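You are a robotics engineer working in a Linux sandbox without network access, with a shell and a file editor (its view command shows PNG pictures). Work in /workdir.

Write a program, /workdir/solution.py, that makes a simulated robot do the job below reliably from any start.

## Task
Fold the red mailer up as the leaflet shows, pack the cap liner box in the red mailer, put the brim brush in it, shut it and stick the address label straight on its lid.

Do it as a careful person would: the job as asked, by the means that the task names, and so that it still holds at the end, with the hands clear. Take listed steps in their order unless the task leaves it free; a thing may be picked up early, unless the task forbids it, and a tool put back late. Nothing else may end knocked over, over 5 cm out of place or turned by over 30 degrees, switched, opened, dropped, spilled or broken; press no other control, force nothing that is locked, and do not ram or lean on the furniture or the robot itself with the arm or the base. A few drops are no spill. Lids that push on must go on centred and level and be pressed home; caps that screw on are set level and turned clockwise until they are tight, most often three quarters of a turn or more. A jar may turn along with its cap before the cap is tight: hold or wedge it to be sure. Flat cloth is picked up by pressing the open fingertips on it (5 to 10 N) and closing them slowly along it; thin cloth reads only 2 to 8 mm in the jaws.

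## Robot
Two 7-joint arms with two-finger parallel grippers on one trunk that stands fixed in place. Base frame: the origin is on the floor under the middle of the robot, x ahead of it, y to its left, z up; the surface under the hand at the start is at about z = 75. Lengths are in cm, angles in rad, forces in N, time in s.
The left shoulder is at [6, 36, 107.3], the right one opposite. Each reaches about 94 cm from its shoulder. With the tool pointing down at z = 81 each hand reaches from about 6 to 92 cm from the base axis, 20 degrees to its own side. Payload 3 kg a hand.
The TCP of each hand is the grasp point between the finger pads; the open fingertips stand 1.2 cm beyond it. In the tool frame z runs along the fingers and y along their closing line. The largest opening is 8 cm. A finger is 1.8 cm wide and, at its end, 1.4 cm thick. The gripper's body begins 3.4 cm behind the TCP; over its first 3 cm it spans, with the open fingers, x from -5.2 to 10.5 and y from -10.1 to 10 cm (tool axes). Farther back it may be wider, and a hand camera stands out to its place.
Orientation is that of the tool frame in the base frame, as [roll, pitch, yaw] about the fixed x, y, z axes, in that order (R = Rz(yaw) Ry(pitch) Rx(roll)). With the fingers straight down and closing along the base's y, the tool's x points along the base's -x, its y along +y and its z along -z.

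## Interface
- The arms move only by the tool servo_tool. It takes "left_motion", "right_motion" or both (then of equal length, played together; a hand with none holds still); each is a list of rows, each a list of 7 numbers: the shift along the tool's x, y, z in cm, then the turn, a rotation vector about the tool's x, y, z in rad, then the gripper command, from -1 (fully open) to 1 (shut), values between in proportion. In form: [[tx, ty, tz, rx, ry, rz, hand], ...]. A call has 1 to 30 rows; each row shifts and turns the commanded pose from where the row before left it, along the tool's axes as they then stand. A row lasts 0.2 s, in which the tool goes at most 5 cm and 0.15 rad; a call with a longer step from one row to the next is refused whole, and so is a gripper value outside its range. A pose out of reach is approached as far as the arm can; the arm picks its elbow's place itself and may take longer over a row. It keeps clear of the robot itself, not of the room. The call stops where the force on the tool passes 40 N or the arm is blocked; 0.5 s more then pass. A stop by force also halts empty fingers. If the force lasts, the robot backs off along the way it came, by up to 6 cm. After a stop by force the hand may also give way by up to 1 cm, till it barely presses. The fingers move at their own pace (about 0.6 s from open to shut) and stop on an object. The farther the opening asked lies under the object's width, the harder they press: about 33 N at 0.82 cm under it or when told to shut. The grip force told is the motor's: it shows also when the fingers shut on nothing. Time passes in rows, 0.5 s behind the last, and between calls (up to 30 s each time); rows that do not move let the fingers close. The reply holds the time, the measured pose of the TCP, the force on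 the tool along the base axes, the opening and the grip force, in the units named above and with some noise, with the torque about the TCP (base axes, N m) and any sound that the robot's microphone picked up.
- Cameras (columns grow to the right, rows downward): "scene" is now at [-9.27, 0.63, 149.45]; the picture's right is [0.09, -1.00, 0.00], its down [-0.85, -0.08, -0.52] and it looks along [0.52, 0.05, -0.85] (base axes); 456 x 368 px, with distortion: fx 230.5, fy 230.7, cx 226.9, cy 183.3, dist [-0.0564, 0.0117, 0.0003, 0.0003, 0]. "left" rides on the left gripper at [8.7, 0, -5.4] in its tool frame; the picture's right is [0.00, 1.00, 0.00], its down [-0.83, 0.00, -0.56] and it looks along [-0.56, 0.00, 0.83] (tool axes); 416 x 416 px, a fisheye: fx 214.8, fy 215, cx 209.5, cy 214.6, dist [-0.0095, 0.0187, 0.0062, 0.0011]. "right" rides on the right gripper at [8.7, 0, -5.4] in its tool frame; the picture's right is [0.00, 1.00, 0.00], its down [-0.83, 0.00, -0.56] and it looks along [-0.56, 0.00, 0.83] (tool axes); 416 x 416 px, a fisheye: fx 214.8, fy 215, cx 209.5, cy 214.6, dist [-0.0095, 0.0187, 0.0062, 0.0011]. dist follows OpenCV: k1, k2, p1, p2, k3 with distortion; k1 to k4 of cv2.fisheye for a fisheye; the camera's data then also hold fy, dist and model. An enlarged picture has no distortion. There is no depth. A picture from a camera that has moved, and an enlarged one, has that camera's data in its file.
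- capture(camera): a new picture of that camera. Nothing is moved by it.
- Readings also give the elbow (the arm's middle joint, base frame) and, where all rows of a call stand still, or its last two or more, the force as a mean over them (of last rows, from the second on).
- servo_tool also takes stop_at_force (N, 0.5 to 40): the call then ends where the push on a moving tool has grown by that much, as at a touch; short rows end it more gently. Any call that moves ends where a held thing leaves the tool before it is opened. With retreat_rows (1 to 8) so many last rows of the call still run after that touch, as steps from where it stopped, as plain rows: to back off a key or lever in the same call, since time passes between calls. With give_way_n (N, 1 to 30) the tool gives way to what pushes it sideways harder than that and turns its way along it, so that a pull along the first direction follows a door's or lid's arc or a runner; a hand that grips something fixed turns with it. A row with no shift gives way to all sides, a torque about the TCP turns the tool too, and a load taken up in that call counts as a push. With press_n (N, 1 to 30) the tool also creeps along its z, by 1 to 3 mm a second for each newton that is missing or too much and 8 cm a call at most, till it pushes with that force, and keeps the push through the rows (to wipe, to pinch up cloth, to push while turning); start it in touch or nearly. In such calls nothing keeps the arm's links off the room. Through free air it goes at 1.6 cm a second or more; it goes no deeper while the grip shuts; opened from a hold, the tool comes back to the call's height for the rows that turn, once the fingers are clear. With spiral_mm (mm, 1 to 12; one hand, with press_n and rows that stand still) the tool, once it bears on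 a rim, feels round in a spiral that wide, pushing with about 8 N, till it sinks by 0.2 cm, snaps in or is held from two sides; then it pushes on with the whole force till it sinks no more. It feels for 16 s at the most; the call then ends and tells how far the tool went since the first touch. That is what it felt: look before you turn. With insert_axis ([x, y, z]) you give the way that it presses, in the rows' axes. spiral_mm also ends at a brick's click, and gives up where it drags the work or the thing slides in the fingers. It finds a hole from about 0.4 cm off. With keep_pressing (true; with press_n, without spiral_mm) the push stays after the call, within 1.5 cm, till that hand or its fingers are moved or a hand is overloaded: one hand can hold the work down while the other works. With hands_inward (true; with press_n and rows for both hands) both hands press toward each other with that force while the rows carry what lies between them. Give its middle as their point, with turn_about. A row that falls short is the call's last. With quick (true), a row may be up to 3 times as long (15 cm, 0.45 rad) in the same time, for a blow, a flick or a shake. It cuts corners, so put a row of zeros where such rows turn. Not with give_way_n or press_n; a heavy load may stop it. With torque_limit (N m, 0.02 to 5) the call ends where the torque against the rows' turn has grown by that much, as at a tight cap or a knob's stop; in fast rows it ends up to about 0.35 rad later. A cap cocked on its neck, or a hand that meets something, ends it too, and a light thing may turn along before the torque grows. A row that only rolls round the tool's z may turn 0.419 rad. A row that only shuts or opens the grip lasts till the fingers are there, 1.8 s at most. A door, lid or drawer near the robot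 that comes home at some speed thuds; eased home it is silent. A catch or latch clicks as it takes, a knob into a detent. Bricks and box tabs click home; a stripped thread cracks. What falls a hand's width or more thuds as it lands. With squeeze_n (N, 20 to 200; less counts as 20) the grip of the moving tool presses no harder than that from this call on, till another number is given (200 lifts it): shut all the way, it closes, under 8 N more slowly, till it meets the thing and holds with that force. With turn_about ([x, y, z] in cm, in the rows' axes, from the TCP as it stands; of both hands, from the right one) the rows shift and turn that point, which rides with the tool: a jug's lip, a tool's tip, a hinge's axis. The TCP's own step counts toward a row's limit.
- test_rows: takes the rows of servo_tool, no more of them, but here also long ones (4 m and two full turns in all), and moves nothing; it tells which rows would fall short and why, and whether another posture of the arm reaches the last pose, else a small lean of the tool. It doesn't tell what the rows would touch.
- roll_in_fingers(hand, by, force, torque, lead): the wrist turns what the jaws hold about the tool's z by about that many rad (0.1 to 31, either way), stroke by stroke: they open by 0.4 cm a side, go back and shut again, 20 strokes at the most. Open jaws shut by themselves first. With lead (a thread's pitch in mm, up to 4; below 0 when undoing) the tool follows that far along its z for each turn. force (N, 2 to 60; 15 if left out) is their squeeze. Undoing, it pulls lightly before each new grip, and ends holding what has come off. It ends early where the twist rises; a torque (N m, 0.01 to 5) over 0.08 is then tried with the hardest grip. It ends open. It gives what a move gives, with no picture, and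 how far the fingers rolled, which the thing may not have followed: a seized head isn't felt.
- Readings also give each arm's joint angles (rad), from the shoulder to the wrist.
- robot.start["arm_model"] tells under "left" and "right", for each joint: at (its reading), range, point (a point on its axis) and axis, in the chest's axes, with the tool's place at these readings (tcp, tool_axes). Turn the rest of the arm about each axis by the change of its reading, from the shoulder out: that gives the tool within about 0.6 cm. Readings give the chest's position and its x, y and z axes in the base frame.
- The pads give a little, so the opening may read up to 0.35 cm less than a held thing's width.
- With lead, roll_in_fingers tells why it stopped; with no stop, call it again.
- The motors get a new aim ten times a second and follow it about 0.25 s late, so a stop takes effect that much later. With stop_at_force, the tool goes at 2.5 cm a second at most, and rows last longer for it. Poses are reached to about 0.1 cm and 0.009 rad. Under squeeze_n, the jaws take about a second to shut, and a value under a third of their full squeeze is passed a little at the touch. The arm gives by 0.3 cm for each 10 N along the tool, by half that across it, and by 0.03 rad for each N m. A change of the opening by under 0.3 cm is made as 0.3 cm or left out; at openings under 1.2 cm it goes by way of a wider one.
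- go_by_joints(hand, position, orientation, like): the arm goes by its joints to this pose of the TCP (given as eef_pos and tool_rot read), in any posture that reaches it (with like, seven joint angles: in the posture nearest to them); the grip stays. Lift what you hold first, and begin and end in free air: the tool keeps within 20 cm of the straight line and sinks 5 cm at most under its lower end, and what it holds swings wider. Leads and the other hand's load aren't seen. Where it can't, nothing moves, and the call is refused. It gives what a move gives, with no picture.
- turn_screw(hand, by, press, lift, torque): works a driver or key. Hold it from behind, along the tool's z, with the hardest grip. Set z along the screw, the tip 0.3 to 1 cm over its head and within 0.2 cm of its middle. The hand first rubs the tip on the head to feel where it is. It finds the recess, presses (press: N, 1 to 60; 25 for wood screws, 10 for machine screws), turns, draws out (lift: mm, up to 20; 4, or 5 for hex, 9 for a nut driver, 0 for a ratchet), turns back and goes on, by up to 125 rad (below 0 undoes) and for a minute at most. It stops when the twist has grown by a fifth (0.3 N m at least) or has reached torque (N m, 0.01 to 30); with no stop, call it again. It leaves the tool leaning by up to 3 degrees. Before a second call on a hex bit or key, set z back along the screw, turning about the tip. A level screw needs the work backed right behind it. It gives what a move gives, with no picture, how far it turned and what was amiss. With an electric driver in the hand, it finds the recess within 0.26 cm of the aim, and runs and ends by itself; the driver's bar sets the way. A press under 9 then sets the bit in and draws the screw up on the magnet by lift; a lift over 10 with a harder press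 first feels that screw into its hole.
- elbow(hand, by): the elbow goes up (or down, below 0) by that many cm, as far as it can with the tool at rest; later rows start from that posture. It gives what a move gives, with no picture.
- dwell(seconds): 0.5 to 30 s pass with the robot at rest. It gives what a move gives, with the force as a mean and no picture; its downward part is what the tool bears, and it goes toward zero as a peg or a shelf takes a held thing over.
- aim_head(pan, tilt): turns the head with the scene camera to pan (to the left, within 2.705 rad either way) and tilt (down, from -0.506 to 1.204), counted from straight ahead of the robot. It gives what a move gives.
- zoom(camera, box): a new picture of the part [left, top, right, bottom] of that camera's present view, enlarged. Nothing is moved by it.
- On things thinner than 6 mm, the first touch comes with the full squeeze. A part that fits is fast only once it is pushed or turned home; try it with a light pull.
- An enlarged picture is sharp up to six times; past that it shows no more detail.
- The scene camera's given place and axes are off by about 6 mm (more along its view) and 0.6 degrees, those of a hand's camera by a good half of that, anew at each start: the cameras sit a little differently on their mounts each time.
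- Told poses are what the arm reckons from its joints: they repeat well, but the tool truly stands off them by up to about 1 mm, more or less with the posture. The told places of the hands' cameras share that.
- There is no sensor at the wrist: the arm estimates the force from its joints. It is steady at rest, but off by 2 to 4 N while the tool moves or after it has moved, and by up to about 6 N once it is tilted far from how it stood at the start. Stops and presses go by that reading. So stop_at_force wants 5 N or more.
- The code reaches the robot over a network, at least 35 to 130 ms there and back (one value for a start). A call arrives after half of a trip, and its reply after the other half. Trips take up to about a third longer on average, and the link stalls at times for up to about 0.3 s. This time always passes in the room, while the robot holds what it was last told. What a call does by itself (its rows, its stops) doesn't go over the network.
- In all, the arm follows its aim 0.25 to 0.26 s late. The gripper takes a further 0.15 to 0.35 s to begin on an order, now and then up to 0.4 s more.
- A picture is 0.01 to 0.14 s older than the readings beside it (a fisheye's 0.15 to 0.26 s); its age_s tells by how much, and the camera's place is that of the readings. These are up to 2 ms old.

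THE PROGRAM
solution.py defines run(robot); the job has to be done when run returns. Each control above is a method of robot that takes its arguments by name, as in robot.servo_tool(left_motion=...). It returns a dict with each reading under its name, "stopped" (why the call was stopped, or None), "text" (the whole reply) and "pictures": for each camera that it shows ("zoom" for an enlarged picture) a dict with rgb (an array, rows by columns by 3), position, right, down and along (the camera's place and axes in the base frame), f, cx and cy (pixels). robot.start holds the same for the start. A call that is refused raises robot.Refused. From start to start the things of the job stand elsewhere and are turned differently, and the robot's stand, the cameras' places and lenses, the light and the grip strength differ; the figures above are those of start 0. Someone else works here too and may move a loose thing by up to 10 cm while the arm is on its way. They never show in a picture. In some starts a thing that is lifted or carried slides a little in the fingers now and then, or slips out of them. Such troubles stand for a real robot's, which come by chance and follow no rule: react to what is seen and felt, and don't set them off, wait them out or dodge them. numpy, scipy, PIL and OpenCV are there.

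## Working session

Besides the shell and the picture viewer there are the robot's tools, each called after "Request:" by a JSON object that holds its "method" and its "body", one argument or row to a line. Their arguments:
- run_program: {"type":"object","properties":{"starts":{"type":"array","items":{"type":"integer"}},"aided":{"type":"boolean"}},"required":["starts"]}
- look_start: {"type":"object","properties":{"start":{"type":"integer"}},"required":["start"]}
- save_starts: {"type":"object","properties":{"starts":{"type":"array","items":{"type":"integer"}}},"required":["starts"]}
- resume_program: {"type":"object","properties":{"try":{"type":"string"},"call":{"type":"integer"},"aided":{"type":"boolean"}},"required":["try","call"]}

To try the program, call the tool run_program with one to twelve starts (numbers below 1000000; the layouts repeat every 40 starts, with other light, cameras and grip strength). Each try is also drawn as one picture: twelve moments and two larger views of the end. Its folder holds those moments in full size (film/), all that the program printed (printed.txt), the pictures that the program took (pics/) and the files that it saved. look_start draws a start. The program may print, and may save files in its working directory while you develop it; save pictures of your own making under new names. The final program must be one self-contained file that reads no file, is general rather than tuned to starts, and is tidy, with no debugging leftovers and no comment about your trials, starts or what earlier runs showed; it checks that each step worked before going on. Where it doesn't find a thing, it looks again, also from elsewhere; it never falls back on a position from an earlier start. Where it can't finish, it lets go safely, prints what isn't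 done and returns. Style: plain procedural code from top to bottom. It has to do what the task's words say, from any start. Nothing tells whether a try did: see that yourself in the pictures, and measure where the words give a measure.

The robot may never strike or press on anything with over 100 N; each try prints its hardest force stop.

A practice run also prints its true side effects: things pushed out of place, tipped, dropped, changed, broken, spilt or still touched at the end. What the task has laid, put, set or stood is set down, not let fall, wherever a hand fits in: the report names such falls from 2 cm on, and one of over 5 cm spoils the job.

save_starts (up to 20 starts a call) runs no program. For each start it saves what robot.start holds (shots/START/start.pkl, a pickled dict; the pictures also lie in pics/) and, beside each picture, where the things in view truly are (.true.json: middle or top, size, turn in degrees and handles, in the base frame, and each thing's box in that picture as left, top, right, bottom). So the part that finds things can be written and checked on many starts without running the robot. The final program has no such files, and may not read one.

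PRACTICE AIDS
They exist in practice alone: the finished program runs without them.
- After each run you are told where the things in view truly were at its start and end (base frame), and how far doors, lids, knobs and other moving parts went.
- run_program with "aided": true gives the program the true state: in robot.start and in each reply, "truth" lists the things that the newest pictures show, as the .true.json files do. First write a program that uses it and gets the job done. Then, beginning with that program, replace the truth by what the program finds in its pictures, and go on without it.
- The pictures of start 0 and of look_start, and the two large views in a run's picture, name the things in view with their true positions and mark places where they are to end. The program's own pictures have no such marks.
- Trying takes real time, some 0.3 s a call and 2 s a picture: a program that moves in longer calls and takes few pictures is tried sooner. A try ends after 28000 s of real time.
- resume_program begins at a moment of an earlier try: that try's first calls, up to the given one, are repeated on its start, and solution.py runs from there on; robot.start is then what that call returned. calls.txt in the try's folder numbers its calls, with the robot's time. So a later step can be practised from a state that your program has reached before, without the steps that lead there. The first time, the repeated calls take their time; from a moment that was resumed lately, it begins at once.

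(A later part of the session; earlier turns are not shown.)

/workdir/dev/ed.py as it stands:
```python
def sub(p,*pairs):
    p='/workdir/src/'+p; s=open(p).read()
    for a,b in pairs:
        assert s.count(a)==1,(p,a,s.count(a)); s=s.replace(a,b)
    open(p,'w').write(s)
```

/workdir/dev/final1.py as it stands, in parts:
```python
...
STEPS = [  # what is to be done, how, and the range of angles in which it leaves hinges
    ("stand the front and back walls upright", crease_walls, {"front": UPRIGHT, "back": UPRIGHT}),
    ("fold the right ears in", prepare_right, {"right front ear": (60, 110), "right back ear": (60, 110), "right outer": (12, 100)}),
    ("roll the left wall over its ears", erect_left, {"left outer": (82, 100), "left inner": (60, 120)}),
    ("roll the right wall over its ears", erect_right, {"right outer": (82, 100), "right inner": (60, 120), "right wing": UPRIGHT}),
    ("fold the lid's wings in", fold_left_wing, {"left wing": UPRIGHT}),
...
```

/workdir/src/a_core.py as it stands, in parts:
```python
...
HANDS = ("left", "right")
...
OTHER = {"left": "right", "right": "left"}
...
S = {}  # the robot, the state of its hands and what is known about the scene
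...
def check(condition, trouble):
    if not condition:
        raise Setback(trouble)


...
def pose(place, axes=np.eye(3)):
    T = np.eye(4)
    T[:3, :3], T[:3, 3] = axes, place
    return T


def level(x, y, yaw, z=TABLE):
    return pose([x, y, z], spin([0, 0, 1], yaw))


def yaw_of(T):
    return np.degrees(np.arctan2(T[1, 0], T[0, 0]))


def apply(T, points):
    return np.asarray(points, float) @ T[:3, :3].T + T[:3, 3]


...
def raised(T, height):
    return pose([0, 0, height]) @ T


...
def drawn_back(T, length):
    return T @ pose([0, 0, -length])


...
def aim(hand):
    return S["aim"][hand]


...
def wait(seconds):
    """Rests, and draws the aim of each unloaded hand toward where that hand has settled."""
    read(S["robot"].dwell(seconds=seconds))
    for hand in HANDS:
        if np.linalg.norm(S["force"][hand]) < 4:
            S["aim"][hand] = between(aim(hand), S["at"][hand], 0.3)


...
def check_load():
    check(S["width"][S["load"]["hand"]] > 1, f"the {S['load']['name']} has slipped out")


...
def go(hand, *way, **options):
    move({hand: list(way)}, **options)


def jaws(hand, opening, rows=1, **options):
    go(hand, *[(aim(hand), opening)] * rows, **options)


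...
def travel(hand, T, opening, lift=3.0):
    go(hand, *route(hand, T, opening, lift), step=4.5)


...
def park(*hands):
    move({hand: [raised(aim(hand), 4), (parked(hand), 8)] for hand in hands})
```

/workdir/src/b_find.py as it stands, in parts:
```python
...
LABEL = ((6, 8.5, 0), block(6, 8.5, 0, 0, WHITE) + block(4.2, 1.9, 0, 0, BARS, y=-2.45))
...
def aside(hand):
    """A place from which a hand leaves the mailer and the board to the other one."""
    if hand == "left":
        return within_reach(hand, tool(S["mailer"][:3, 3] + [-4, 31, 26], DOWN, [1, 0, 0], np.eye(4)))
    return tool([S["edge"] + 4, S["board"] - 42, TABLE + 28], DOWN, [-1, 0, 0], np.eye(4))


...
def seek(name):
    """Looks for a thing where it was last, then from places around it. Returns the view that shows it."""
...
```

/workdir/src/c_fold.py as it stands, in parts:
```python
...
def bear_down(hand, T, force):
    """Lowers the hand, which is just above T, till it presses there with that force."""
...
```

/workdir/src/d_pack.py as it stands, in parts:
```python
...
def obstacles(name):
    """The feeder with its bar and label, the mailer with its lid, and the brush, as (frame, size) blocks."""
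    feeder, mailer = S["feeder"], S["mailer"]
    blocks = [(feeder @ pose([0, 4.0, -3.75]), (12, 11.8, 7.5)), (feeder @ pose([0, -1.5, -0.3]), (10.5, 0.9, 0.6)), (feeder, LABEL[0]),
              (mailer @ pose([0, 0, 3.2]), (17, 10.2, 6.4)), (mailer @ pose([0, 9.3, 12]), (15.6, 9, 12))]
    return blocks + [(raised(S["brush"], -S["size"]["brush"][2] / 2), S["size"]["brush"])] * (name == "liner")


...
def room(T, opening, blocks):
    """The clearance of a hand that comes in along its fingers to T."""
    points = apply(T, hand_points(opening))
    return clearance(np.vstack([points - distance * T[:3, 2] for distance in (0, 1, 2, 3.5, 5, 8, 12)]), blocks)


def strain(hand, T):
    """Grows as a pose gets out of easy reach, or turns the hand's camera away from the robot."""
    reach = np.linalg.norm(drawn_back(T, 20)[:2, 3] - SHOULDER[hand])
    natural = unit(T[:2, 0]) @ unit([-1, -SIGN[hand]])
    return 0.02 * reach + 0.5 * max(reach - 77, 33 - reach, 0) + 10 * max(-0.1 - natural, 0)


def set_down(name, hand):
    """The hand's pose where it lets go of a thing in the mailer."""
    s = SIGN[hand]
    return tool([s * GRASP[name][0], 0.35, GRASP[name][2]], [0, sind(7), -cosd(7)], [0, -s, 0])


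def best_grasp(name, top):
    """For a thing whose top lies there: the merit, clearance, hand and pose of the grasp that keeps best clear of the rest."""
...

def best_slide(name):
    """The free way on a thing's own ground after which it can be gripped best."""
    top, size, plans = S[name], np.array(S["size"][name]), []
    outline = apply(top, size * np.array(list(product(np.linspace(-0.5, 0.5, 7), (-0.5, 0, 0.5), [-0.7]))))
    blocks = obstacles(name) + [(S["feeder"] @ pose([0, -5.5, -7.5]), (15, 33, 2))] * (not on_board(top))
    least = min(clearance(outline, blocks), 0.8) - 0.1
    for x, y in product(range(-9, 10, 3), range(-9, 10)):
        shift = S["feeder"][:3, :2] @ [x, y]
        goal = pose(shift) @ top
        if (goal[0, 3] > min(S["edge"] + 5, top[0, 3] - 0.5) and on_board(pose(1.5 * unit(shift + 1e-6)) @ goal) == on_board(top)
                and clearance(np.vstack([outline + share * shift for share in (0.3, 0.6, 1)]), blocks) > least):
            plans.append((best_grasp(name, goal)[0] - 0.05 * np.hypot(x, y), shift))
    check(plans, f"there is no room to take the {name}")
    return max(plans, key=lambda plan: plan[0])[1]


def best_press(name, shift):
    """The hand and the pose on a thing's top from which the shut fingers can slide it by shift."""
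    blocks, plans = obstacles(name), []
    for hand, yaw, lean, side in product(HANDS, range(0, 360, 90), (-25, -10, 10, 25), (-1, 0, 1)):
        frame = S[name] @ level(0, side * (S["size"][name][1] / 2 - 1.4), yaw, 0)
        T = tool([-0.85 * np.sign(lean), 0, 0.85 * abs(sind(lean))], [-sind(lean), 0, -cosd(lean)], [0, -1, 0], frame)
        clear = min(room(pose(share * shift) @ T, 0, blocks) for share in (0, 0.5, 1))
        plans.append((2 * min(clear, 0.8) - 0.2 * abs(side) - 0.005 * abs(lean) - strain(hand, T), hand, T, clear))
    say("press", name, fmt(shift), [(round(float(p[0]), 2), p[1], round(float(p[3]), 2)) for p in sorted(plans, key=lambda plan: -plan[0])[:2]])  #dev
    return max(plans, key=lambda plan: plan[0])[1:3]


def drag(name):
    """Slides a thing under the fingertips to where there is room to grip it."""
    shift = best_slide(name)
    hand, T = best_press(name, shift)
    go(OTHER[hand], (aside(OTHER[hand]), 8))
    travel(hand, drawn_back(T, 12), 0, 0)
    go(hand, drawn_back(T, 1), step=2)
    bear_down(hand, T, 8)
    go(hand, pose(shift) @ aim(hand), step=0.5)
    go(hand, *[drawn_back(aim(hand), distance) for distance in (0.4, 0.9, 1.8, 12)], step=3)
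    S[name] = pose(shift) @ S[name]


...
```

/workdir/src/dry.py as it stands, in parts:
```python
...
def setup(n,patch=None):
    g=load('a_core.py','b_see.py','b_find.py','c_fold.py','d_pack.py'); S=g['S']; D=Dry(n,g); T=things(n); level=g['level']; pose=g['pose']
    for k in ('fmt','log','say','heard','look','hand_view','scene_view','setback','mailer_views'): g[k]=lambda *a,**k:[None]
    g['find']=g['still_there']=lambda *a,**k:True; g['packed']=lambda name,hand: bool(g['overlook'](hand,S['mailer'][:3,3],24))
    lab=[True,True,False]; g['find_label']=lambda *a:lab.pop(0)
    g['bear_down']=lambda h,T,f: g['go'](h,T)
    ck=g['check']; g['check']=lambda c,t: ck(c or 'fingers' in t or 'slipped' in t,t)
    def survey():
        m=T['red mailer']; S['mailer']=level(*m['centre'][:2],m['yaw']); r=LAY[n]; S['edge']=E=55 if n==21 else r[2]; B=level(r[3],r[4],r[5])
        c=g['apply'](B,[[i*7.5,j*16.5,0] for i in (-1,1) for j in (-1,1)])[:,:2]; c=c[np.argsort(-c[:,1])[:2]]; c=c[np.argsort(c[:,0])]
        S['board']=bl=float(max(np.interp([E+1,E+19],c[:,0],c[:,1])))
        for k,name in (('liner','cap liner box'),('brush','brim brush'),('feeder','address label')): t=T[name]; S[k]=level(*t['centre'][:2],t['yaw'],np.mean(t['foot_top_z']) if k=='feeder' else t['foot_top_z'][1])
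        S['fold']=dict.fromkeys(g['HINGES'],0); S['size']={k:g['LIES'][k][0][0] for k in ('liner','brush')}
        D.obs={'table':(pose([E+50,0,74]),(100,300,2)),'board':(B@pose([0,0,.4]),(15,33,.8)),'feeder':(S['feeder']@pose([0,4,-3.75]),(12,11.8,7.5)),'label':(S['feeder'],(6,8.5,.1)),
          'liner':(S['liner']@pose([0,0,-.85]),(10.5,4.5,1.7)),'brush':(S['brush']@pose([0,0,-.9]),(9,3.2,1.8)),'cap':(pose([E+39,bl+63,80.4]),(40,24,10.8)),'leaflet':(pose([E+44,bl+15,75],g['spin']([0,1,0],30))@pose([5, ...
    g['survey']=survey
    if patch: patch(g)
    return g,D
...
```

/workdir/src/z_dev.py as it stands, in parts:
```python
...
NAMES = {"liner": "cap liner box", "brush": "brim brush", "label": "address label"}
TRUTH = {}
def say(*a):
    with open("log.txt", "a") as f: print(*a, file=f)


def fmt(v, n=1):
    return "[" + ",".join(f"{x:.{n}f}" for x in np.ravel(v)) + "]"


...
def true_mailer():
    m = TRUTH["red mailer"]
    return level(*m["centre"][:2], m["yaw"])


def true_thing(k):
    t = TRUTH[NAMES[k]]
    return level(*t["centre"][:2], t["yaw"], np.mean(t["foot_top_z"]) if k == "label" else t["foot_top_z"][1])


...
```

```bash
cd /workdir/dev; cat > mc.py <<'E'
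"""random places of the liner and the brush: plans and a kinematic dry run of the packing"""
import sys; sys.path.insert(0,'/workdir/src')
import dry, numpy as np, time
def case(a):
    n,seed,kind=a; rng=np.random.default_rng(seed*100+n)
    g,D=dry.setup(n); S=g['S']; pose,level,apply=g['pose'],g['level'],g['apply']
    S.update(robot=D,at={},force={},width={},elbow={},wound={},clicks=0,load=None,tipped=False,attempt=0); g['read'](D.start); S.update(aim=dict(S['at']),opening=dict(S['width'])); g['survey']()
    S['mailer']=g['spot']('erect'); S['fold'].update(front=90,back=90,lid=-55,tuck=52); g['move']({h:[g['parked'](h)] for h in g['HANDS']}); D.rep={}
    name=('liner','brush')[seed%2]; size=np.array(S['size'][name]); T0=S[name]
    pts=size*np.array([(x,y,-.6) for x in np.linspace(-.5,.5,9) for y in(-.5,0,.5)])
    while kind!='nom':
        if kind=='mov':
            d=rng.normal(size=2); d*=rng.uniform(3,10)/np.linalg.norm(d); T=pose([*d,0])@T0@level(0,0,rng.uniform(-10,10),0)
            if not g['on_board'](T): continue
        else:
            u=rng.uniform(0,1); mid=apply(S['mailer'],[rng.uniform(12,21),0,0]); p=T0[:3,3]*(1-u)+mid*u+rng.normal(size=3)*2.5
            T=level(p[0],p[1],g['yaw_of'](T0)+rng.uniform(-45,45),T0[2,3])
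            if not g['on_board'](T): T[2,3]-=.8
        if g['clearance'](apply(T,pts),g['obstacles'](name))>0.1 and T[0,3]>S['edge']+2: S[name]=T; break
    L=[]; g['say']=lambda *a:L.append(a); g['fmt']=lambda v:np.round(v[:2]).tolist()
    D.obs.pop(name); D.obs.pop('liner',0)
    D.obs['lid']=(S['mailer']@pose([0,10.5,11.5]),(14.7,5.2,11.6)); D.obs['box']=(S['mailer']@pose([0,0,2.2]),(16.6,9.8,.1))
    loc=[np.round(apply(np.linalg.inv(F),S[name][:3,3])[:2]).astype(int).tolist() for F in(S['feeder'],S['mailer'])]
    t=time.time(); err=''
    try:
        hand,T=g['plan_pick'](name); g['pick'](name,hand,T); g['place'](name,hand)
    except g['Setback'] as e: err=str(e)
    P=[l for l in L if l[0]=='plan']; Q=[l for l in L if l[0]=='press']
    rep={k:v for k,v in D.rep.items() if k[1].startswith('MISS') and v[0]<-.5 or k[1]=='near' and v[0]<0.5 or ':' in k[1] and v[0]<-.5 and 'table' not in k[1] and 'board' not in k[1]}
    bad=bool(err or P[-1][4]<0 or P[-1][2]<-4 or any(q[3][0][2]<0 for q in Q) or rep)
    return bad,len(Q),f"{n}/{seed} {name} f{loc[0]} m{loc[1]} y{g['yaw_of'](T0):.0f} "+' '.join(f"{l[2]}{l[3][0]}{l[4]}" if l[0]=='plan' else f"drag{l[2]}{l[3][0][1][0]}{l[3][0][2]}" for l in L)+f" {err} "+' '.join(f"{k[0]}:{k[1]}{v[0]}{v[1]}" for k,v in rep.items())+f" {time.time()-t:.0f}s"
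if __name__=='__main__':
    from multiprocessing import Pool
    kind,a,b=sys.argv[1],int(sys.argv[2]),int(sys.argv[3])
    R=Pool(2).map(case,[(n,s,kind) for n in range(40) for s in range(a,b)])
    print(kind,len(R),'bad',sum(r[0] for r in R),'dragged',sum(r[1]>0 for r in R))
    for r in [r for r in R if r[0] or len(sys.argv)>4][:45]: print(r[2][:210].replace(', ',','))
E
nproc; time python mc.py nom 0 2; python mc.py nom 0 1 all | awk '{printf "%s:%s ", $1,$7}'
```

```text
2
nom 80 bad 80 dragged 0
0/0 liner f[0,-11] m[35,5] y-86 -1.06l0.34  place.go:L:lid-1.61 place.jaws:L:lid-1.61 0s
0/1 brush f[0,-19] m[35,-2] y-86 -0.13l4.09  place.go:L:lid-1.61 place.jaws:L:lid-1.61 0s
1/0 liner f[0,-11] m[35,11] y-74 -1.12l0.33  place.go:L:lid-1.61 place.jaws:L:lid-1.61 0s
1/1 brush f[0,-19] m[37,4] y-74 -0.21l4.07  place.go:L:lid-1.61 place.jaws:L:lid-1.61 0s
2/0 liner f[0,-11] m[35,11] y-84 -1.01l0.35  place.go:L:lid-1.61 place.jaws:L:lid-1.61 0s
2/1 brush f[0,-19] m[36,3] y-84 -0.06l4.07  place.go:L:lid-1.61 place.jaws:L:lid-1.61 0s
3/0 liner f[0,-11] m[35,2] y-84 -0.89l0.38  place.go:L:lid-1.61 place.jaws:L:lid-1.61 0s
3/1 brush f[0,-19] m[36,-5] y-84 -0.01l4.07  place.go:L:lid-1.61 place.jaws:L:lid-1.61 0s
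4/0 liner f[0,-11] m[34,3] y-90 -1.03l0.3  place.go:L:lid-1.61 place.jaws:L:lid-1.61 0s
4/1 brush f[0,-18] m[34,-5] y-90 -0.04l4.05  place.go:L:lid-1.61 place.jaws:L:lid-1.61 0s
5/0 liner f[0,-11] m[35,8] y-77 -1.03l0.4  place.go:L:lid-1.61 place.jaws:L:lid-1.61 0s
5/1 brush f[0,-19] m[37,0] y-77 -0.18r4.13  place.go:R:lid-1.61 place.jaws:R:lid-1.61 0s
6/0 liner f[0,-11] m[32,31] y85 -1.38r0.3  place.go:R:lid-1.61 place.jaws:R:lid-1.61 0s
6/1 brush f[0,-19] m[31,39] y85 -0.77r4.1  place.go:R:lid-1.61 place.jaws:R:lid-1.61 0s
7/0 liner f[0,-11] m[35,11] y-82 -1.19l0.32  place.go:L:lid-1.61 place.jaws:L:lid-1.61 0s
7/1 brush f[0,-18] m[36,3] y-82 -0.21l4.02  place.go:L:lid-1.61 place.jaws:L:lid-1.61 0s
8/0 liner f[0,-11] m[36,5] y-84 -1.0r0.37  place.go:R:lid-1.61 place.jaws:R:lid-1.61 0s
8/1 brush f[0,-18] m[36,-2] y-84 -0.02r4.04  place.go:R:lid-1.61 place.jaws:R:lid-1.61 0s
9/0 liner f[0,-11] m[35,13] y-91 -1.06l0.42  place.go:L:lid-1.61 place.jaws:L:lid-1.61 0s
9/1 brush f[0,-19] m[35,5] y-91 -0.15l4.15  place.go:L:lid-1.61 place.jaws:L:lid-1.61 0s
10/0 liner f[0,-11] m[35,12] y-85 -1.13r0.36  place.go:R:lid-1.61 place.jaws:R:lid-1.61 0s
10/1 brush f[0,-19] m[35,4] y-85 -0.15r4.14  place.go:R:lid-1.61 place.jaws:R:lid-1.61 0s
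11/0 liner f[0,-11] m[35,12] y-85 -1.14l0.35  place.go:L:lid-1.61 place.jaws:L:lid-1.61 1s
11/1 brush f[0,-18] m[35,5] y-85 -0.17l4.02  place.go:L:lid-1.61 place.jaws:L:lid-1.61 0s
12/0 liner f[0,-11] m[36,6] y-74 -1.16l0.31  place.go:L:lid-1.61 place.jaws:L:lid-1.61 0s
12/1 brush f[0,-18] m[38,-2] y-74 -0.13r4.01  place.go:R:lid-1.61 place.jaws:R:lid-1.61 0s
13/0 liner f[0,-11] m[38,6] y179 -1.01l0.42  place.go:L:lid-1.61 place.jaws:L:lid-1.61 0s
13/1 brush f[0,-19] m[31,6] y179 -0.14l4.15  place.go:L:lid-1.61 place.jaws:L:lid-1.61 0s
14/0 liner f[0,-11] m[35,10] y-91 -1.07l0.32  place.go:L:lid-1.61 place.jaws:L:lid-1.61 0s
14/1 brush f[0,-19] m[34,3] y-91 -0.06l4.06  place.go:L:lid-1.61 place.jaws:L:lid-1.61 0s
15/0 liner f[0,-11] m[35,10] y-80 -1.19l0.29  place.go:L:lid-1.61 place.jaws:L:lid-1.61 0s
15/1 brush f[0,-18] m[36,3] y-80 -0.19l4.05  place.go:L:lid-1.61 place.jaws:L:lid-1.61 0s
16/0 liner f[0,-11] m[35,8] y-93 -1.06r0.43  place.go:R:lid-1.61 place.jaws:R:lid-1.61 0s
16/1 brush f[0,-19] m[35,0] y-93 -0.16r4.18  place.go:R:lid-1.61 place.jaws:R:lid-1.61 0s
17/0 liner f[0,-11] m[35,6] y-91 -1.16r0.3  place.go:R:lid-1.61 place.jaws:R:lid-1.61 0s
17/1 brush f[0,-19] m[34,-1] y-91 -0.12r4.06  place.go:R:lid-1.61 place.jaws:R:lid-1.61 0s
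18/0 liner f[0,-11] m[35,-1] y-87 -0.81l0.42  place.go:L:lid-1.61 place.jaws:L:lid-1.61 0s
18/1 brush f[0,-19] m[35,-9] y-87 0.03l4.17  place.go:L:lid-1.61 place.jaws:L:lid-1.61 0s
19/0 liner f[0,-11] m[36,9] y-92 -1.19r0.42  place.go:R:lid-1.61 place.jaws:R:lid-1.61 0s
19/1 brush f[0,-19] m[36,2] y-92 -0.26r4.16  place.go:R:lid-1.61 place.jaws:R:lid-1.61 0s
20/0 liner f[0,-11] m[35,11] y-91 -1.09r0.42  place.go:R:lid-1.61 place.jaws:R:lid-1.61 0s
20/1 brush f[0,-19] m[35,3] y-91 -0.17r4.15  place.go:R:lid-1.61 place.jaws:R:lid-1.61 0s
21/0 liner f[0,-11] m[40,-4] y-101 -1.29r0.4  place.go:R:lid-1.61 place.jaws:R:lid-1.61 0s
21/1 brush f[0,-19] m[37,-10] y-101 -0.32r4.16  place.go:R:lid-1.61 place.jaws:R:lid-1.61 0s
22/0 liner f[0,-11] m[35,2] y-82 -0.96l0.42  place.go:L:lid-1.61 place.jaws:L:lid-1.61 0s
nom: 0/0:place.go:L:lid-1.61 1/0:place.go:L:lid-1.61 2/0:place.go:L:lid-1.61 3/0:place.go:L:lid-1.61 4/0:place.go:L:lid-1.61 5/0:place.go:L:lid-1.61 6/0:place.go:R:lid-1.61 7/0:place.go:L:lid-1.61 8/0:place.go:R:lid-1.61 9/0:place.go:L:lid-1.61 10/0:place.go:R:lid-1.61 11/0:place.go:L:lid-1.61 12/0:place.go:L:lid-1.61 13/0:place.go:L:lid-1.61 14/0:place.go:L:lid-1.61 15/0:place.go:L:lid-1.61 16/0:place.go:R:lid-1.61 17/0:place.go:R:lid-1.61 18/0:place.go:L:lid-1.61 19/0:place.go:R:lid-1.61 20/0:place.go:R:lid-1.61 21/0:place.go:R:lid-1.61 22/0:place.go:L:lid-1.61 23/0:place.go:L:lid-1.61 24/0:place.go:L:lid-1.61 25/0:place.go:R:lid-1.61 26/0:place.go:L:lid-1.61 27/0:place.go:L:lid-1.61 28/0:place.go:R:lid-1.61 29/0:place.go:L:lid-1.61 30/0:place.go:R:lid-1.61 31/0:place.go:L:lid-1.61 32/0:place.go:R:lid-1.61 33/0:place.go:R:lid-1.61 34/0:place.go:L:lid-1.61 35/0:place.go:L:lid-1.61 36/0:place.go:R:lid-1.61 37/0:place.go:L:lid-1.61 38/0:place.go:R:lid-1.61 39/0:place.go:L:lid-1.61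 
real	0m21.383s
user	0m39.483s
sys	0m0.358s
```

```bash
cd /workdir/dev; sed -i "s/and 'board' not in k\[1\]}/and 'board' not in k[1] and not('lid' in k[1] and k[0] in('place.go','place.jaws') and v[0]>-1.7)}/; s/\]\[:45\]/][:28]/" mc.py; time python mc.py nom 0 2; python mc.py mov 0 4;  python mc.py slip 0 4
```

```text
nom 80 bad 0 dragged 0
mov 160 bad 7 dragged 23
10/1 brush f[-3,-11] m[32,11] y-85 -1.39r0.16  pick.go:R:label-0.91 pick.jaws:R:label-0.91 0s
10/3 brush f[5,-12] m[40,11] y-85 -1.11r0.34  pick.go:R:label-0.61 pick.jaws:R:label-0.61 0s
11/2 liner f[6,-13] m[40,10] y-85 -1.48r3.43 the mailer is out of reach  0s
14/1 brush f[-1,-13] m[33,9] y-91 -1.07l0.34  pick.go:L:label-1.11 pick.jaws:L:label-1.01 0s
18/1 brush f[4,-12] m[39,-2] y-87 -1.05l0.34  pick.go:L:label-1.11 pick.jaws:L:label-1.11 0s
34/1 brush f[1,-12] m[36,8] y-85 -1.36l0.24  pick.go:L:label-1.61 pick.jaws:L:label-1.41 1s
36/3 brush f[-1,-11] m[32,30] y90 -1.48r0.16  pick.go:R:label-0.91 pick.jaws:R:label-0.91 0s
slip 160 bad 3 dragged 16
12/2 liner f[-13,-8] m[23,5] y-74 -2.9r-0.28 drag[-2.0,9.0]r-0.33 -0.07r2.44   2s
14/3 brush f[-17,-21] m[17,0] y-91 -1.2r3.25 the mailer is out of reach  0s
27/0 liner f[-11,-12] m[24,4] y-83 -1.5r0.11  pick.go:R:label-0.92 0s
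real	0m19.984s
user	0m37.786s
sys	0m0.266s
```

```bash
cd /workdir/dev; python - <<'E'
from ed import sub
sub('d_pack.py',
('''    blocks = [(feeder @ pose([0, 4.0, -3.75]), (12, 11.8, 7.5)), (feeder @ pose([0, -1.5, -0.3]), (10.5, 0.9, 0.6)), (feeder, LABEL[0]),
              (mailer @ pose([0, 0, 3.2]), (17, 10.2, 6.4)), (mailer @ pose([0, 9.3, 12]), (15.6, 9, 12))]''',
'''    blocks = [(feeder @ pose([0, 4.0, -3.75]), (12, 11.8, 7.5)), (feeder @ pose([0, -1.5, -0.3]), (10.5, 0.9, 0.6)),
              (raised(feeder, -0.3), (6, 8.5, 1.2)),
              (mailer @ pose([0, 0, 3.2]), (17, 10.2, 6.4)), (mailer @ pose([0, 9.3, 12]), (15.6, 9, 12))]'''),
('0.5 * max(reach - 77, 33 - reach, 0) +','0.5 * max(reach - 76, 33 - reach, 0) ** 2 +'))
E
python mc.py nom 0 2 all | awk 'NR>1{printf "%s:%s ", $1,$6}'; python mc.py nom 0 2;  python mc.py mov 0 10;  python mc.py slip 0 10
```

```text
0/0:-1.06l0.34 0/1:-0.13l4.09 1/0:-1.12l0.33 1/1:-0.21l4.07 2/0:-1.01l0.35 2/1:-0.06l4.07 3/0:-0.89l0.38 3/1:-0.01l4.07 4/0:-1.03l0.3 4/1:-0.04l4.05 5/0:-1.03l0.4 5/1:-0.18r4.13 6/0:-1.38r0.3 6/1:-2.02r4.1 7/0:-1.19l0.32 7/1:-0.21l4.02 8/0:-1.0r0.37 8/1:-0.02r4.04 9/0:-1.06l0.42 9/1:-0.15l4.15 10/0:-1.13r0.36 10/1:-0.15r4.14 11/0:-1.14l0.35 11/1:-0.17l4.02 12/0:-1.16l0.31 12/1:-0.13r4.01 13/0:-1.01l0.42 13/1:-0.14l4.15 nom 80 bad 0 dragged 0
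mov 400 bad 2 dragged 86
5/2 liner f[2,-5] m[36,14] y-77 -2.14r-0.08 drag[1.0,-3.0]r-0.14 -0.13r2.23   2s
6/5 brush f[4,-10] m[29,29] y85 -4.7r-0.24 drag[5.0,-0.0]r1.14 -1.72l0.22  pick.go:L:label-0.81 pick.jaws:L:label-0.81 2s
slip 400 bad 7 dragged 50
6/1 brush f[6,-8] m[27,27] y85 -1.39l0.2  pick.go:L:label-0.62 pick.jaws:L:label-0.62 0s
6/5 brush f[6,-10] m[27,29] y85 -4.38r-0.16 drag[4.0,-0.0]r1.24 -1.53l0.19  pick.go:L:label-0.61 pick.jaws:L:label-0.61 2s
12/2 liner f[-13,-8] m[23,5] y-74 -2.9r-0.28 drag[-2.0,9.0]r-0.33 -0.07r2.44   1s
13/4 liner f[2,-9] m[40,4] y179 -3.81l0.84 drag[-3.0,1.0]r1.04 -1.91l-0.04 drag[0.0,0.0]r1.1 -1.91l-0.04   1s
19/8 liner f[-17,-16] m[19,6] y-92 -1.0r0.51  pick.go:R:label-0.62 place.go:R:label-0.72 0s
30/4 liner f[-11,-7] m[23,6] y-80 -2.86r-0.28 drag[-2.0,9.0]r-1.44 -0.03r1.93  drag.go:R:feeder-1.41 drag.<lambda>:R:feeder-1.61 1s
31/8 liner f[-16,-10] m[18,0] y-88 -1.61l-0.07 drag[-9.0,-0.0]l0.85 0.15l1.25  place.travel:MISSL-6.0q 1s
```

```bash
cd /workdir/dev; python - <<'E'
from ed import sub
sub('d_pack.py',
('''def best_slide(name):
    """The free way on a thing's own ground after which it can be gripped best."""
    top, size, plans = S[name], np.array(S["size"][name]), []''','''def free_slides(name):
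    """The shifts that keep a thing on its own ground and clear of the rest, each with the merit of the grasp after it."""
    top, size, slides = S[name], np.array(S["size"][name]), []'''),
('''            plans.append((best_grasp(name, goal)[0] - 0.05 * np.hypot(x, y), shift))
    check(plans, f"there is no room to take the {name}")
    return max(plans, key=lambda plan: plan[0])[1]
''','''            slides.append((best_grasp(name, goal)[0] - 0.05 * np.hypot(x, y), shift))
    return sorted(slides, key=lambda slide: -slide[0])
'''),
('''    """The hand and the pose on a thing's top from which the shut fingers can slide it by shift."""''',
'''    """The merit, hand and pose with which the shut fingers, set on a thing's top, slide it best by shift."""'''),
('''strain(hand, T), hand, T, clear))
    say("press", name, fmt(shift), [(round(float(p[0]), 2), p[1], round(float(p[3]), 2)) for p in sorted(plans, key=lambda plan: -plan[0])[:2]])  #dev
    return max(plans, key=lambda plan: plan[0])[1:3]
''','''strain(hand, T), hand, T))
    return max(plans, key=lambda plan: plan[0])
'''),
('''    shift = best_slide(name)
    hand, T = best_press(name, shift)
''','''    plans = [(merit, shift, *best_press(name, shift)) for merit, shift in free_slides(name)[:24]]
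    check(plans, f"there is no room to take the {name}")
    _, shift, _, hand, T = max(plans, key=lambda plan: plan[0] + plan[2])
    say("press", name, fmt(shift), [(0, hand, round(min(room(pose(k * shift) @ T, 0, obstacles(name)) for k in (0, 0.5, 1)), 2))], fmt(T[:3, 2], 2))  #dev
'''))
E
python mc.py mov 0 10;  python mc.py slip 0 10; grep -n -B3 "== pack the cap liner box 0" ../runs/100_start20[46]/log.txt | cut -c1-120
```

```text
../runs/100_start204/log.txt-75-  look #295 q0.93 e[0.1,0.0]-1 
../runs/100_start204/log.txt-76-[tuck] #297 L[-3.6,5.0,19.0] f[3,-1,2] w0.29 d[0.01,-0.13]0.6 lid=-1 
../runs/100_start204/log.txt-77-  look #307 q0.96 e[0.1,0.0]0 lid=-55 tuck=52 
../runs/100_start204/log.txt:78:== pack the cap liner box 0 500.2
--
../runs/100_start206/log.txt-84-  look #316 q0.88 e[0.1,-0.1]1 
../runs/100_start206/log.txt-85-[tuck] #318 L[-3.5,5.2,19.0] f[1,0,0] w0.29 d[-0.03,-0.08]0.2 
../runs/100_start206/log.txt-86-  look #328 q0.97 e[0.1,0.1]0 lid=-55 tuck=52 Lf=89(-9) Rf=89(-8) 
../runs/100_start206/log.txt:87:== pack the cap liner box 0 533.1multiprocessing.pool.RemoteTraceback: 
"""
Traceback (most recent call last):
  File "/workdir/dev/mc.py", line 26, in case
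    hand,T=g['plan_pick'](name); g['pick'](name,hand,T); g['place'](name,hand)
           ~~~~~~~~~~~~~~^^^^^^
  File "<string>", line 1639, in plan_pick
  File "<string>", line 1619, in drag
TypeError: case.<locals>.<lambda>() takes 1 positional argument but 2 were given
"""

The above exception was the direct cause of the following exception:

Traceback (most recent call last):
  File "/workdir/dev/mc.py", line 35, in <module>
    R=Pool(2).map(case,[(n,s,kind) for n in range(40) for s in range(a,b)])
TypeError: case.<locals>.<lambda>() takes 1 positional argument but 2 were given
multiprocessing.pool.RemoteTraceback: 
"""
Traceback (most recent call last):
  File "/workdir/dev/mc.py", line 26, in case
    hand,T=g['plan_pick'](name); g['pick'](name,hand,T); g['place'](name,hand)
           ~~~~~~~~~~~~~~^^^^^^
  File "<string>", line 1639, in plan_pick
  File "<string>", line 1619, in drag
TypeError: case.<locals>.<lambda>() takes 1 positional argument but 2 were given
"""

The above exception was the direct cause of the following exception:

Traceback (most recent call last):
  File "/workdir/dev/mc.py", line 35, in <module>
    R=Pool(2).map(case,[(n,s,kind) for n in range(40) for s in range(a,b)])
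TypeError: case.<locals>.<lambda>() takes 1 positional argument but 2 were given
```

```bash
cd /workdir/dev; sed -i "s/g\['fmt'\]=lambda v:/g['fmt']=lambda v,n=0:/" mc.py; python mc.py mov 0 10 2>&1 | tail -8;  python mc.py slip 0 10 2>&1 | tail -8
cat > /workdir/dev/induce.py <<'E'

# induced troubles: PUSH = {name: shift in the feeder's frame}, DROP = {name: [(x, y, yaw), ...] in the mailer's frame}
_pack, _place = pack, place
def pack(name):
    if name in PUSH:
        shift = S["feeder"][:3, :2] @ PUSH.pop(name); seek(name); old = S[name]
        _, hand, T = best_press(name, shift)
        go(OTHER[hand], (aside(OTHER[hand]), 8)); travel(hand, drawn_back(T, 12), 0, 0); go(hand, drawn_back(T, 1), step=2)
        bear_down(hand, T, 8); go(hand, pose(shift) @ aim(hand), step=0.5)
        go(hand, *[drawn_back(aim(hand), d) for d in (0.4, 0.9, 1.8, 12)], step=3); park(*HANDS)
        say("PUSHED", name, fmt(apply(np.linalg.inv(S["feeder"]), true_thing(name)[:3, 3])))
    _pack(name)
def place(name, hand):
    if not DROP.get(name): return _place(name, hand)
    x, y, yaw = DROP[name].pop(0)
    go(hand, drawn_back(aim(hand), 3), drawn_back(aim(hand), 11), step=2)
    travel(hand, S["mailer"] @ level(x, y, yaw, 0) @ np.linalg.inv(S["mailer"]) @ drawn_back(set_down(name, hand), 9), 0, 0)
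    load, S["load"] = S["load"], None
    jaws(hand, 8, 4); jaws(hand, 0, 4); S["load"] = load; wait(1)
    D = np.linalg.inv(true_mailer()) @ true_thing(name); say("DROPPED", name, fmt(D[:3, 3]), round(yaw_of(D)), TRUTH[NAMES[name]].get("tilt"))
    check_load()
del STEPS[-2:]
E
cat > /tmp/x1.py <<'E'
REPLAY = ("100_start204", 307)
PUSH = {"liner": (2, 6.6)}
DROP = {"liner": [(16, 1, 0)], "brush": [(13, 0, 20), (19, 3, -30)]}
E
cat induce.py >> /tmp/x1.py; cd ../src; ./mk /tmp/x1.py
```

```text
mov 400 bad 1 dragged 86
6/5 brush f[4,-10] m[29,29] y85 -4.7r-0.24 drag[5.0,-0.0]r1.14 -1.72l0.22  pick.go:L:label-0.81 pick.jaws:L:label-0.81 5s
Still running in the background as job /tmp/bash_jobs.1000/d78b93d22cf7 (pid 20656).
```

Request:
{"method": "resume_program", "body": {
  "try": "100_start204",
  "call": 307,
  "aided": true
}}

```text
start 204: the program ran to its end; ended at 666 s after 67 calls; force stops 0; side effects: none; picture: runs/103_start204/film.png
truly, at the start (base frame, cm): red mailer middle [54.2, 22.5, 75.1], turned -65.0 degrees; cap liner box middle [52.6, -12.3, 76.6], turned -90.0 degrees; red mailer inside top [54.5, 22.6, 75.3], turned -65.0 degrees; brim brush middle [45.1, -12.3, 76.7], turned -90.0 degrees; address label middle [63.6, -12.3, 83.3], turned -90.0 degrees; red mailer back wall middle [61.4, 25.9, 75.1], turned to -0.0 degrees (shut 90.0, open 0.0); label feeder middle [67.7, -12.2, 79.5], turned -90.0 degrees; red mailer left outer wall middle [49.3, 32.8, 75.1], turned to -0.0 degrees (shut 90.0, open 0.0); red mailer left back ear middle [56.9, 35.0, 75.1], turned to 0.0 degrees (shut 90.0, open 0.0); red mailer front wall middle [47.0, 19.1, 75.1], turned to 0.0 degrees (shut 90.0, open 0.0); parcel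 board middle [58.1, -12.3, 75.4], turned -90.0 degrees; red mailer left wall top middle [47.8, 35.8, 75.1], turned to -0.0 degrees (shut 90.0, open 0.0); red mailer left front ear middle [42.8, 28.3, 75.1], turned to -0.0 degrees (shut 90.0, open 0.0); red mailer lid middle [68.4, 29.2, 75.1], turned to -0.0 degrees (shut 90.0, open 0.0); red mailer right back ear middle [65.5, 16.7, 75.1], turned to 0.0 degrees (shut 90.0, open 0.0); red mailer right outer wall middle [59.0, 12.2, 75.1], turned to -0.0 degrees (shut 90.0, open 0.0)
truly, at the end (base frame, cm): red mailer middle [41.0, 20.4, 79.5], turned -88.0 degrees; cap liner box middle [52.6, -12.3, 76.6], turned -90.0 degrees; red mailer inside top [41.3, 20.4, 79.2], turned -88.0 degrees; brim brush middle [45.1, -12.3, 76.7], turned -90.0 degrees; address label middle [63.6, -12.3, 83.3], turned -90.0 degrees; box lid middle [76.3, 60.8, 85.0], turned -88.0 degrees; baseball cap middle [79.4, 60.4, 82.4], its own corners [[66.5, 68.4, 78.8], [66.5, 54.1, 77.7], [87.3, 53.0, 81.0], [87.0, 66.6, 83.2]], 71% lying open; label feeder middle [67.7, -12.2, 79.5], turned -90.0 degrees; cap brush middle [70.9, -32.8, 76.6], turned -62.0 degrees; baseball cap middle [77.2, 61.4, 79.9], its own corners [[62.3, 67.9, 76.5], [63.3, 53.0, 76.3], [84.3, 53.8, 76.5], [90.0, 70.7, 81.2]], 68% lying open; baseball cap middle [76.9, 61.4, 79.6], its own corners [[63.3, 68.6, 75.6], [63.9, 53.2, 75.6], [84.7, 55.3, 76.4], [84.8, 68.8, 76.6]], 70% lying open; parcel board middle [58.1, -12.3, 75.4], turned -90.0 degrees; storage box middle [76.3, 60.8, 80.0], turned -88.0 degrees; lint roller roll middle [72.2, -50.7, 77.6], turned to 0.0 degrees (shut 0.0, open 360.0); red mailer left wall top middle [46.3, 28.7, 82.1], turned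 to 89.7 degrees (shut 90.0, open 0.0); red mailer left outer wall middle [43.5, 28.9, 80.8], turned to 89.5 degrees (shut 90.0, open 0.0)
truly, parts that move: red mailer back wall turns from 90 (shut) to 0 (open) degrees: -0 at the start, -0 to 152 on the way, 89.3 at the end; red mailer left outer wall turns from 90 (shut) to 0 (open) degrees: -0 at the start, -0.8 to 90.4 on the way, 89.5 at the end; red mailer left back ear turns from 90 (shut) to 0 (open) degrees: 0 at the start, -39.9 to 149.6 on the way, 89.4 at the end; red mailer front wall turns from 90 (shut) to 0 (open) degrees: 0 at the start, 0 to 142.8 on the way, 90.2 at the end; red mailer left wall top turns from 90 (shut) to 0 (open) degrees: -0 at the start, -0.2 to 97.8 on the way, 89.7 at the end; red mailer left front ear turns from 90 (shut) to 0 (open) degrees: -0 at the start, -13 to 150.5 on the way, 89.4 at the end; red mailer lid turns from 90 (shut) to 0 (open) degrees: -0 at the start, -93.3 to 10.7 on the way, -38.1 at the end; red mailer right back ear turns from 90 (shut) to 0 (open) degrees: 0 at the start, -39.9 to 146.2 on the way, 89.4 at the end
Setback in trying to stick the label on: the mailer is not seen as it was expected.
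Stopped: the mailer cannot be made out. Not done: stick the label on.
```

```bash
cd /workdir; sed -n '/resumed/,$p' runs/103_start204/log.txt | grep -v "match\|look #" | cut -c1-150
```

```text
--- resumed
  slide -0.1 [2.00,-3.68] -8.0
test [0.00,0.00,1.30] [0.0,0.0,0.0] [0.00,0.00,0.00] [0.0,0.0,0.0]
  slide 0.04 [0.88,-2.40] 24.0
test [0.40,0.00,0.70] [0.0,8.0,0.0] [0.00,0.00,0.00] [0.0,0.0,0.0]
  slide 0.19 [0.68,-2.76] -2.0
test [-0.40,0.00,1.60] [0.0,-8.0,0.0] [0.00,0.00,0.00] [0.0,0.0,0.0]
  slide 0.31 [0.12,-2.28] 1.0
[pin] #441 L[4.2,1.6,6.5] f[1,-1,4] w0.0 R[8.6,-7.9,7.0] f[1,-2,2] w0.0 d[7.44,-10.34]5.9 tilt5 lid=-93 tuck=50 Lw=172 
SETBACK #457 the mailer is not seen as it was expected look:625 < label_on_lid:1752 < apply_label:1764 < carry_out:1830
[state] #457 L[-16.9,-6.5,21.0] f[-0,-1,0] w8.0 R[24.9,-7.3,20.5] f[1,0,-0] w7.96 d[10.13,-15.94]1.9 tilt66 
SETBACK #488 the mailer cannot be made out carry_out:1825 < run:1848
[state] #488 L[-31.0,-4.0,34.0] f[1,-1,2] w8.0 R[60.4,-1.9,34.0] f[1,-2,0] w7.96 d[10.13,-15.94]1.9 tilt66 
END liner [33.08,10.45,2.50] -2.0
END brush [32.82,2.96,2.60] -2.0
END label [33.47,21.45,8.30] -2.0
END F=90 B=89 lid=-38 tuck=50 Lw=101 Lf=89 Lb=89 Lo=90 Lt=90 Li=90 Rw=91 Rf=89 Rb=89 Ro=90 Rt=94 Ri=85
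```

```bash
cd /workdir; cat /tmp/bash_jobs.1000/d78b93d22cf7/stdout | cut -c1-200; grep -n "^REPLAY\|^PUSH\|^DROP" solution.py
```

```text
mov 400 bad 1 dragged 86
6/5 brush f[4,-10] m[29,29] y85 -4.7r-0.24 drag[5.0,-0.0]r1.14 -1.72l0.22  pick.go:L:label-0.81 pick.jaws:L:label-0.81 5s
slip 400 bad 5 dragged 50
6/1 brush f[6,-8] m[27,27] y85 -1.39l0.2  pick.go:L:label-0.62 pick.jaws:L:label-0.62 0s
6/5 brush f[6,-10] m[27,29] y85 -4.38r-0.16 drag[4.0,-0.0]r1.24 -1.53l0.19  pick.go:L:label-0.61 pick.jaws:L:label-0.61 8s
13/4 liner f[2,-9] m[40,4] y179 -3.81l0.84 drag[-3.0,1.0]r1.04 -1.91l-0.04 drag[0.0,0.0]r1.1 -1.91l-0.04   13s
19/8 liner f[-17,-16] m[19,6] y-92 -1.0r0.51  pick.go:R:label-0.62 place.go:R:label-0.72 1s
31/8 liner f[-16,-10] m[18,0] y-88 -1.61l-0.07 drag[-9.0,-0.0]l0.85 0.15l1.25  place.travel:MISSL-6.0q 7s
2034:REPLAY = (None, 0)
2044:REPLAY = ("100_start204", 307)
2045:PUSH = {"liner": (2, 6.6)}
2046:DROP = {"liner": [(16, 1, 0)], "brush": [(13, 0, 20), (19, 3, -30)]}
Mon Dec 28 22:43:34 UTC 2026
```

Request:
{"method": "resume_program", "body": {
  "try": "100_start204",
  "call": 307,
  "aided": true
}}

```text
start 204: the program ran to its end; ended at 930 s after 218 calls; force stops 0; side effects: none; picture: runs/104_start204/film.png
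truly, at the start (base frame, cm): red mailer middle [54.2, 22.5, 75.1], turned -65.0 degrees; cap liner box middle [52.6, -12.3, 76.6], turned -90.0 degrees; red mailer inside top [54.5, 22.6, 75.3], turned -65.0 degrees; brim brush middle [45.1, -12.3, 76.7], turned -90.0 degrees; address label middle [63.6, -12.3, 83.3], turned -90.0 degrees; red mailer back wall middle [61.4, 25.9, 75.1], turned to -0.0 degrees (shut 90.0, open 0.0); label feeder middle [67.7, -12.2, 79.5], turned -90.0 degrees; red mailer left outer wall middle [49.3, 32.8, 75.1], turned to -0.0 degrees (shut 90.0, open 0.0); red mailer left back ear middle [56.9, 35.0, 75.1], turned to 0.0 degrees (shut 90.0, open 0.0); red mailer front wall middle [47.0, 19.1, 75.1], turned to 0.0 degrees (shut 90.0, open 0.0); parcel board middle [58.1, -12.3, 75.4], turned -90.0 degrees; red mailer left wall top middle [47.8, 35.8, 75.1], turned to -0.0 degrees (shut 90.0, open 0.0); red mailer left front ear middle [42.8, 28.3, 75.1], turned to -0.0 degrees (shut 90.0, open 0.0); red mailer lid middle [68.4, 29.2, 75.1], turned to -0.0 degrees (shut 90.0, open 0.0); red mailer right back ear middle [65.5, 16.7, 75.1], turned to 0.0 degrees (shut 90.0, open 0.0); red mailer right outer wall middle [59.0, 12.2, 75.1], turned to -0.0 degrees (shut 90.0, open 0.0)
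truly, at the end (base frame, cm): red mailer middle [51.2, 22.9, 75.1], turned -90.0 degrees; cap liner box middle [52.0, 21.9, 76.1], turned -93.0 degrees; red mailer inside top [51.6, 22.9, 75.3], turned -90.0 degrees; brim brush middle [51.4, 22.8, 77.9], turned -91.0 degrees; address label middle [63.6, -12.3, 83.3], turned -90.0 degrees; red mailer left wall top middle [51.3, 31.0, 81.3], turned to 89.7 degrees (shut 90.0, open 0.0); red mailer right wall top middle [51.2, 14.9, 81.2], turned to 94.0 degrees (shut 90.0, open 0.0); red mailer left lid wing middle [58.9, 30.1, 85.7], turned to 91.2 degrees (shut 90.0, open 0.0); red mailer right lid wing middle [58.9, 15.8, 85.7], turned to 90.8 degrees (shut 90.0, open 0.0); red mailer right front ear middle [48.4, 14.9, 78.1], turned to 89.4 degrees (shut 90.0, open 0.0); red mailer right outer wall middle [51.2, 14.6, 78.2], turned to 89.6 degrees (shut 90.0, open 0.0); red mailer left outer wall middle [51.3, 31.3, 78.2], turned to 89.5 degrees (shut 90.0, open 0.0); red mailer left inner wall middle [51.3, 30.6, 78.3], turned to 89.6 degrees (shut 90.0, open 0.0); red mailer right inner wall middle [51.2, 15.3, 78.2], turned to 85.3 degrees (shut 90.0, open 0.0); red mailer front wall middle [46.3, 22.9, 78.2], turned to 89.5 degrees (shut 90.0, open 0.0); red mailer lid middle [60.2, 22.9, 83.9], turned to -55.0 degrees (shut 90.0, open 0.0)
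truly, parts that move: red mailer back wall turns from 90 (shut) to 0 (open) degrees: -0 at the start, -0 to 89.3 on the way, 89.2 at the end; red mailer left outer wall turns from 90 (shut) to 0 (open) degrees: -0 at the start, -0 to 89.5 on the way, 89.5 at the end; red mailer left back ear turns from 90 (shut) to 0 (open) degrees: 0 at the start, 0 to 0 on the way, 0 at the end; red mailer front wall turns from 90 (shut) to 0 (open) degrees: 0 at the start, 0 to 89.6 on the way, 89.5 at the end; red mailer left wall top turns from 90 (shut) to 0 (open) degrees: -0 at the start, -0 to 89.7 on the way, 89.7 at the end; red mailer left front ear turns from 90 (shut) to 0 (open) degrees: -0 at the start, -0 to 89.4 on the way, 89.4 at the end; red mailer lid turns from 90 (shut) to 0 (open) degrees: -0 at the start, -62.6 to -0 on the way, -55 at the end; red mailer right back ear turns from 90 (shut) to 0 (open) degrees: 0 at the start, 0 to 0 on the way, 0 at the end
Setback in trying to pack the cap liner box: the liner has slipped out.
Setback in trying to put the brim brush in: the brush has slipped out.
Setback in trying to put the brim brush in: the brush has slipped out.
The mailer is folded, packed, shut and labelled.
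```

```bash
cd /workdir; sed -n '/resumed/,$p' runs/104_start204/log.txt | grep -v "match\|look #" | cut -c1-150
```

```text
--- resumed
== pack the cap liner box 0 500.2
  found #311 liner q0.85 [-0.11,-0.03,0.00]-0.5
[hold] #315 R[34.5,1.1,2.9] f[2,-4,6] w0.0 d[0.02,-0.12]-0.4 
PUSHED liner [2.0,-4.6,-5.8]
  found #322 liner q0.71 [-0.17,0.02,0.00]-1.0
  found #322 brush q0.84 [-0.13,-0.01,0.00]-0.0
plan liner -5.35 right -0.89
press liner [-1.0,-3.0,0.0] [(0, 'right', np.float64(0.31))] [0.42,-0.01,-0.91]
[hold] #327 R[36.4,7.6,2.9] f[0,-2,7] w0.0 d[0.02,-0.12]-0.4 
  found #333 liner q0.73 [-0.08,0.01,0.00]-0.0
  found #333 brush q0.83 [0.03,0.11,0.00]-179.0
plan liner -0.19 right 1.76
  found #338 liner q0.72 [0.00,0.05,0.00]-0.5
  found #341 liner q0.65 [0.04,0.01,0.00]-0.5
[gripped] #344 R[43.3,6.5,1.3] f[1,-1,0] w4.35 d[0.02,-0.12]-0.4 
DROPPED liner [16.6,0.4,1.7] -12 0
SETBACK #349 the liner has slipped out check_load:154 < place:2067 < pack:1702 < pack:2058
[state] #349 L[-31.1,-3.8,26.0] f[-0,-1,2] w7.96 R[19.8,0.3,12.8] f[0,-1,0] w0.0 d[0.02,-0.12]-0.4 
== pack the cap liner box 1 648.0
  packed? liner 0.46 0.19 0.27
  found #375 liner q0.73 [-0.18,0.16,0.00]1.0
  found #375 brush q0.65 [-2.45,0.03,0.00]177.0
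plan liner -1.09 right 0.5
  found #380 liner q0.73 [-0.06,0.16,0.00]0.5
  found #383 liner q0.67 [0.06,0.32,0.00]-2.5
[gripped] #386 R[20.3,0.1,1.1] f[0,-1,2] w4.43 d[0.02,-0.15]-0.2 
[down] #395 R[3.8,0.4,3.9] f[0,1,2] w4.35 d[-0.55,0.00]-0.2 
  packed? liner 0.85 0.21 0.87
== put the brim brush in 0 717.3
  found #410 brush q0.84 [-0.17,-0.05,0.00]180.0
plan brush -0.04 left 4.21
  found #415 brush q0.86 [0.19,0.31,0.00]179.5
  found #418 brush q0.80 [-0.05,0.23,0.00]180.0
[gripped] #421 L[35.1,-6.1,0.9] f[0,-2,2] w3.14 d[0.03,-0.11]0.2 
  >> 424 heard: thud
DROPPED brush [13.8,-2.5,1.8] 22 180
SETBACK #426 the brush has slipped out check_load:154 < place:2067 < pack:1702 < pack:2058
[state] #426 L[13.2,-0.6,11.4] f[1,-1,2] w0.0 R[69.5,-7.0,27.9] f[0,-0,2] w7.94 d[0.03,-0.11]0.2 
== put the brim brush in 1 785.7
  packed? brush 0.89 0.01 0.88
  found #452 brush q0.76 [-0.11,0.17,0.00]179.0
plan brush -0.55 left 0.61
  found #457 brush q0.75 [0.29,0.33,0.00]178.0
  found #460 brush q0.79 [0.37,0.33,0.00]177.5
[gripped] #463 L[13.8,-2.9,0.7] f[1,-0,1] w3.21 d[0.03,-0.09]0.2 
  >> 466 heard: thud
DROPPED brush [18.7,2.2,12.6] -30 177
SETBACK #468 the brush has slipped out check_load:154 < place:2067 < pack:1702 < pack:2058
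[state] #468 L[18.6,2.3,11.4] f[0,-1,1] w0.0 R[69.7,-6.8,28.1] f[1,-2,0] w7.94 d[0.03,-0.09]0.2 
== put the brim brush in 2 870.4
  packed? brush 0.89 0.0 0.89
  found #494 brush q0.83 [-0.18,-1.56,-10.80]-4.5
plan brush -0.26 right 2.1
  found #499 brush q0.80 [-0.26,-1.59,-10.80]-5.5
  found #502 brush q0.83 [-0.38,-1.66,-10.80]-4.5
[gripped] #505 R[17.8,1.0,0.2] f[0,-0,0] w3.14 d[0.04,-0.10]0.2 
[down] #514 R[-0.1,0.3,2.5] f[1,-2,3] w3.14 d[0.07,0.00]0.2 lid=-62 
  packed? brush 0.77 0.11 0.51
END liner [1.00,0.80,2.00] -3.0
END brush [0.10,0.20,3.80] -1.0
END label [35.20,12.40,8.30] 0.0
END F=90 B=89 lid=-55 tuck=52 Lw=91 Lf=89 Lb=89 Lo=90 Lt=90 Li=90 Rw=91 Rf=89 Rb=89 Ro=90 Rt=94 Ri=85
```

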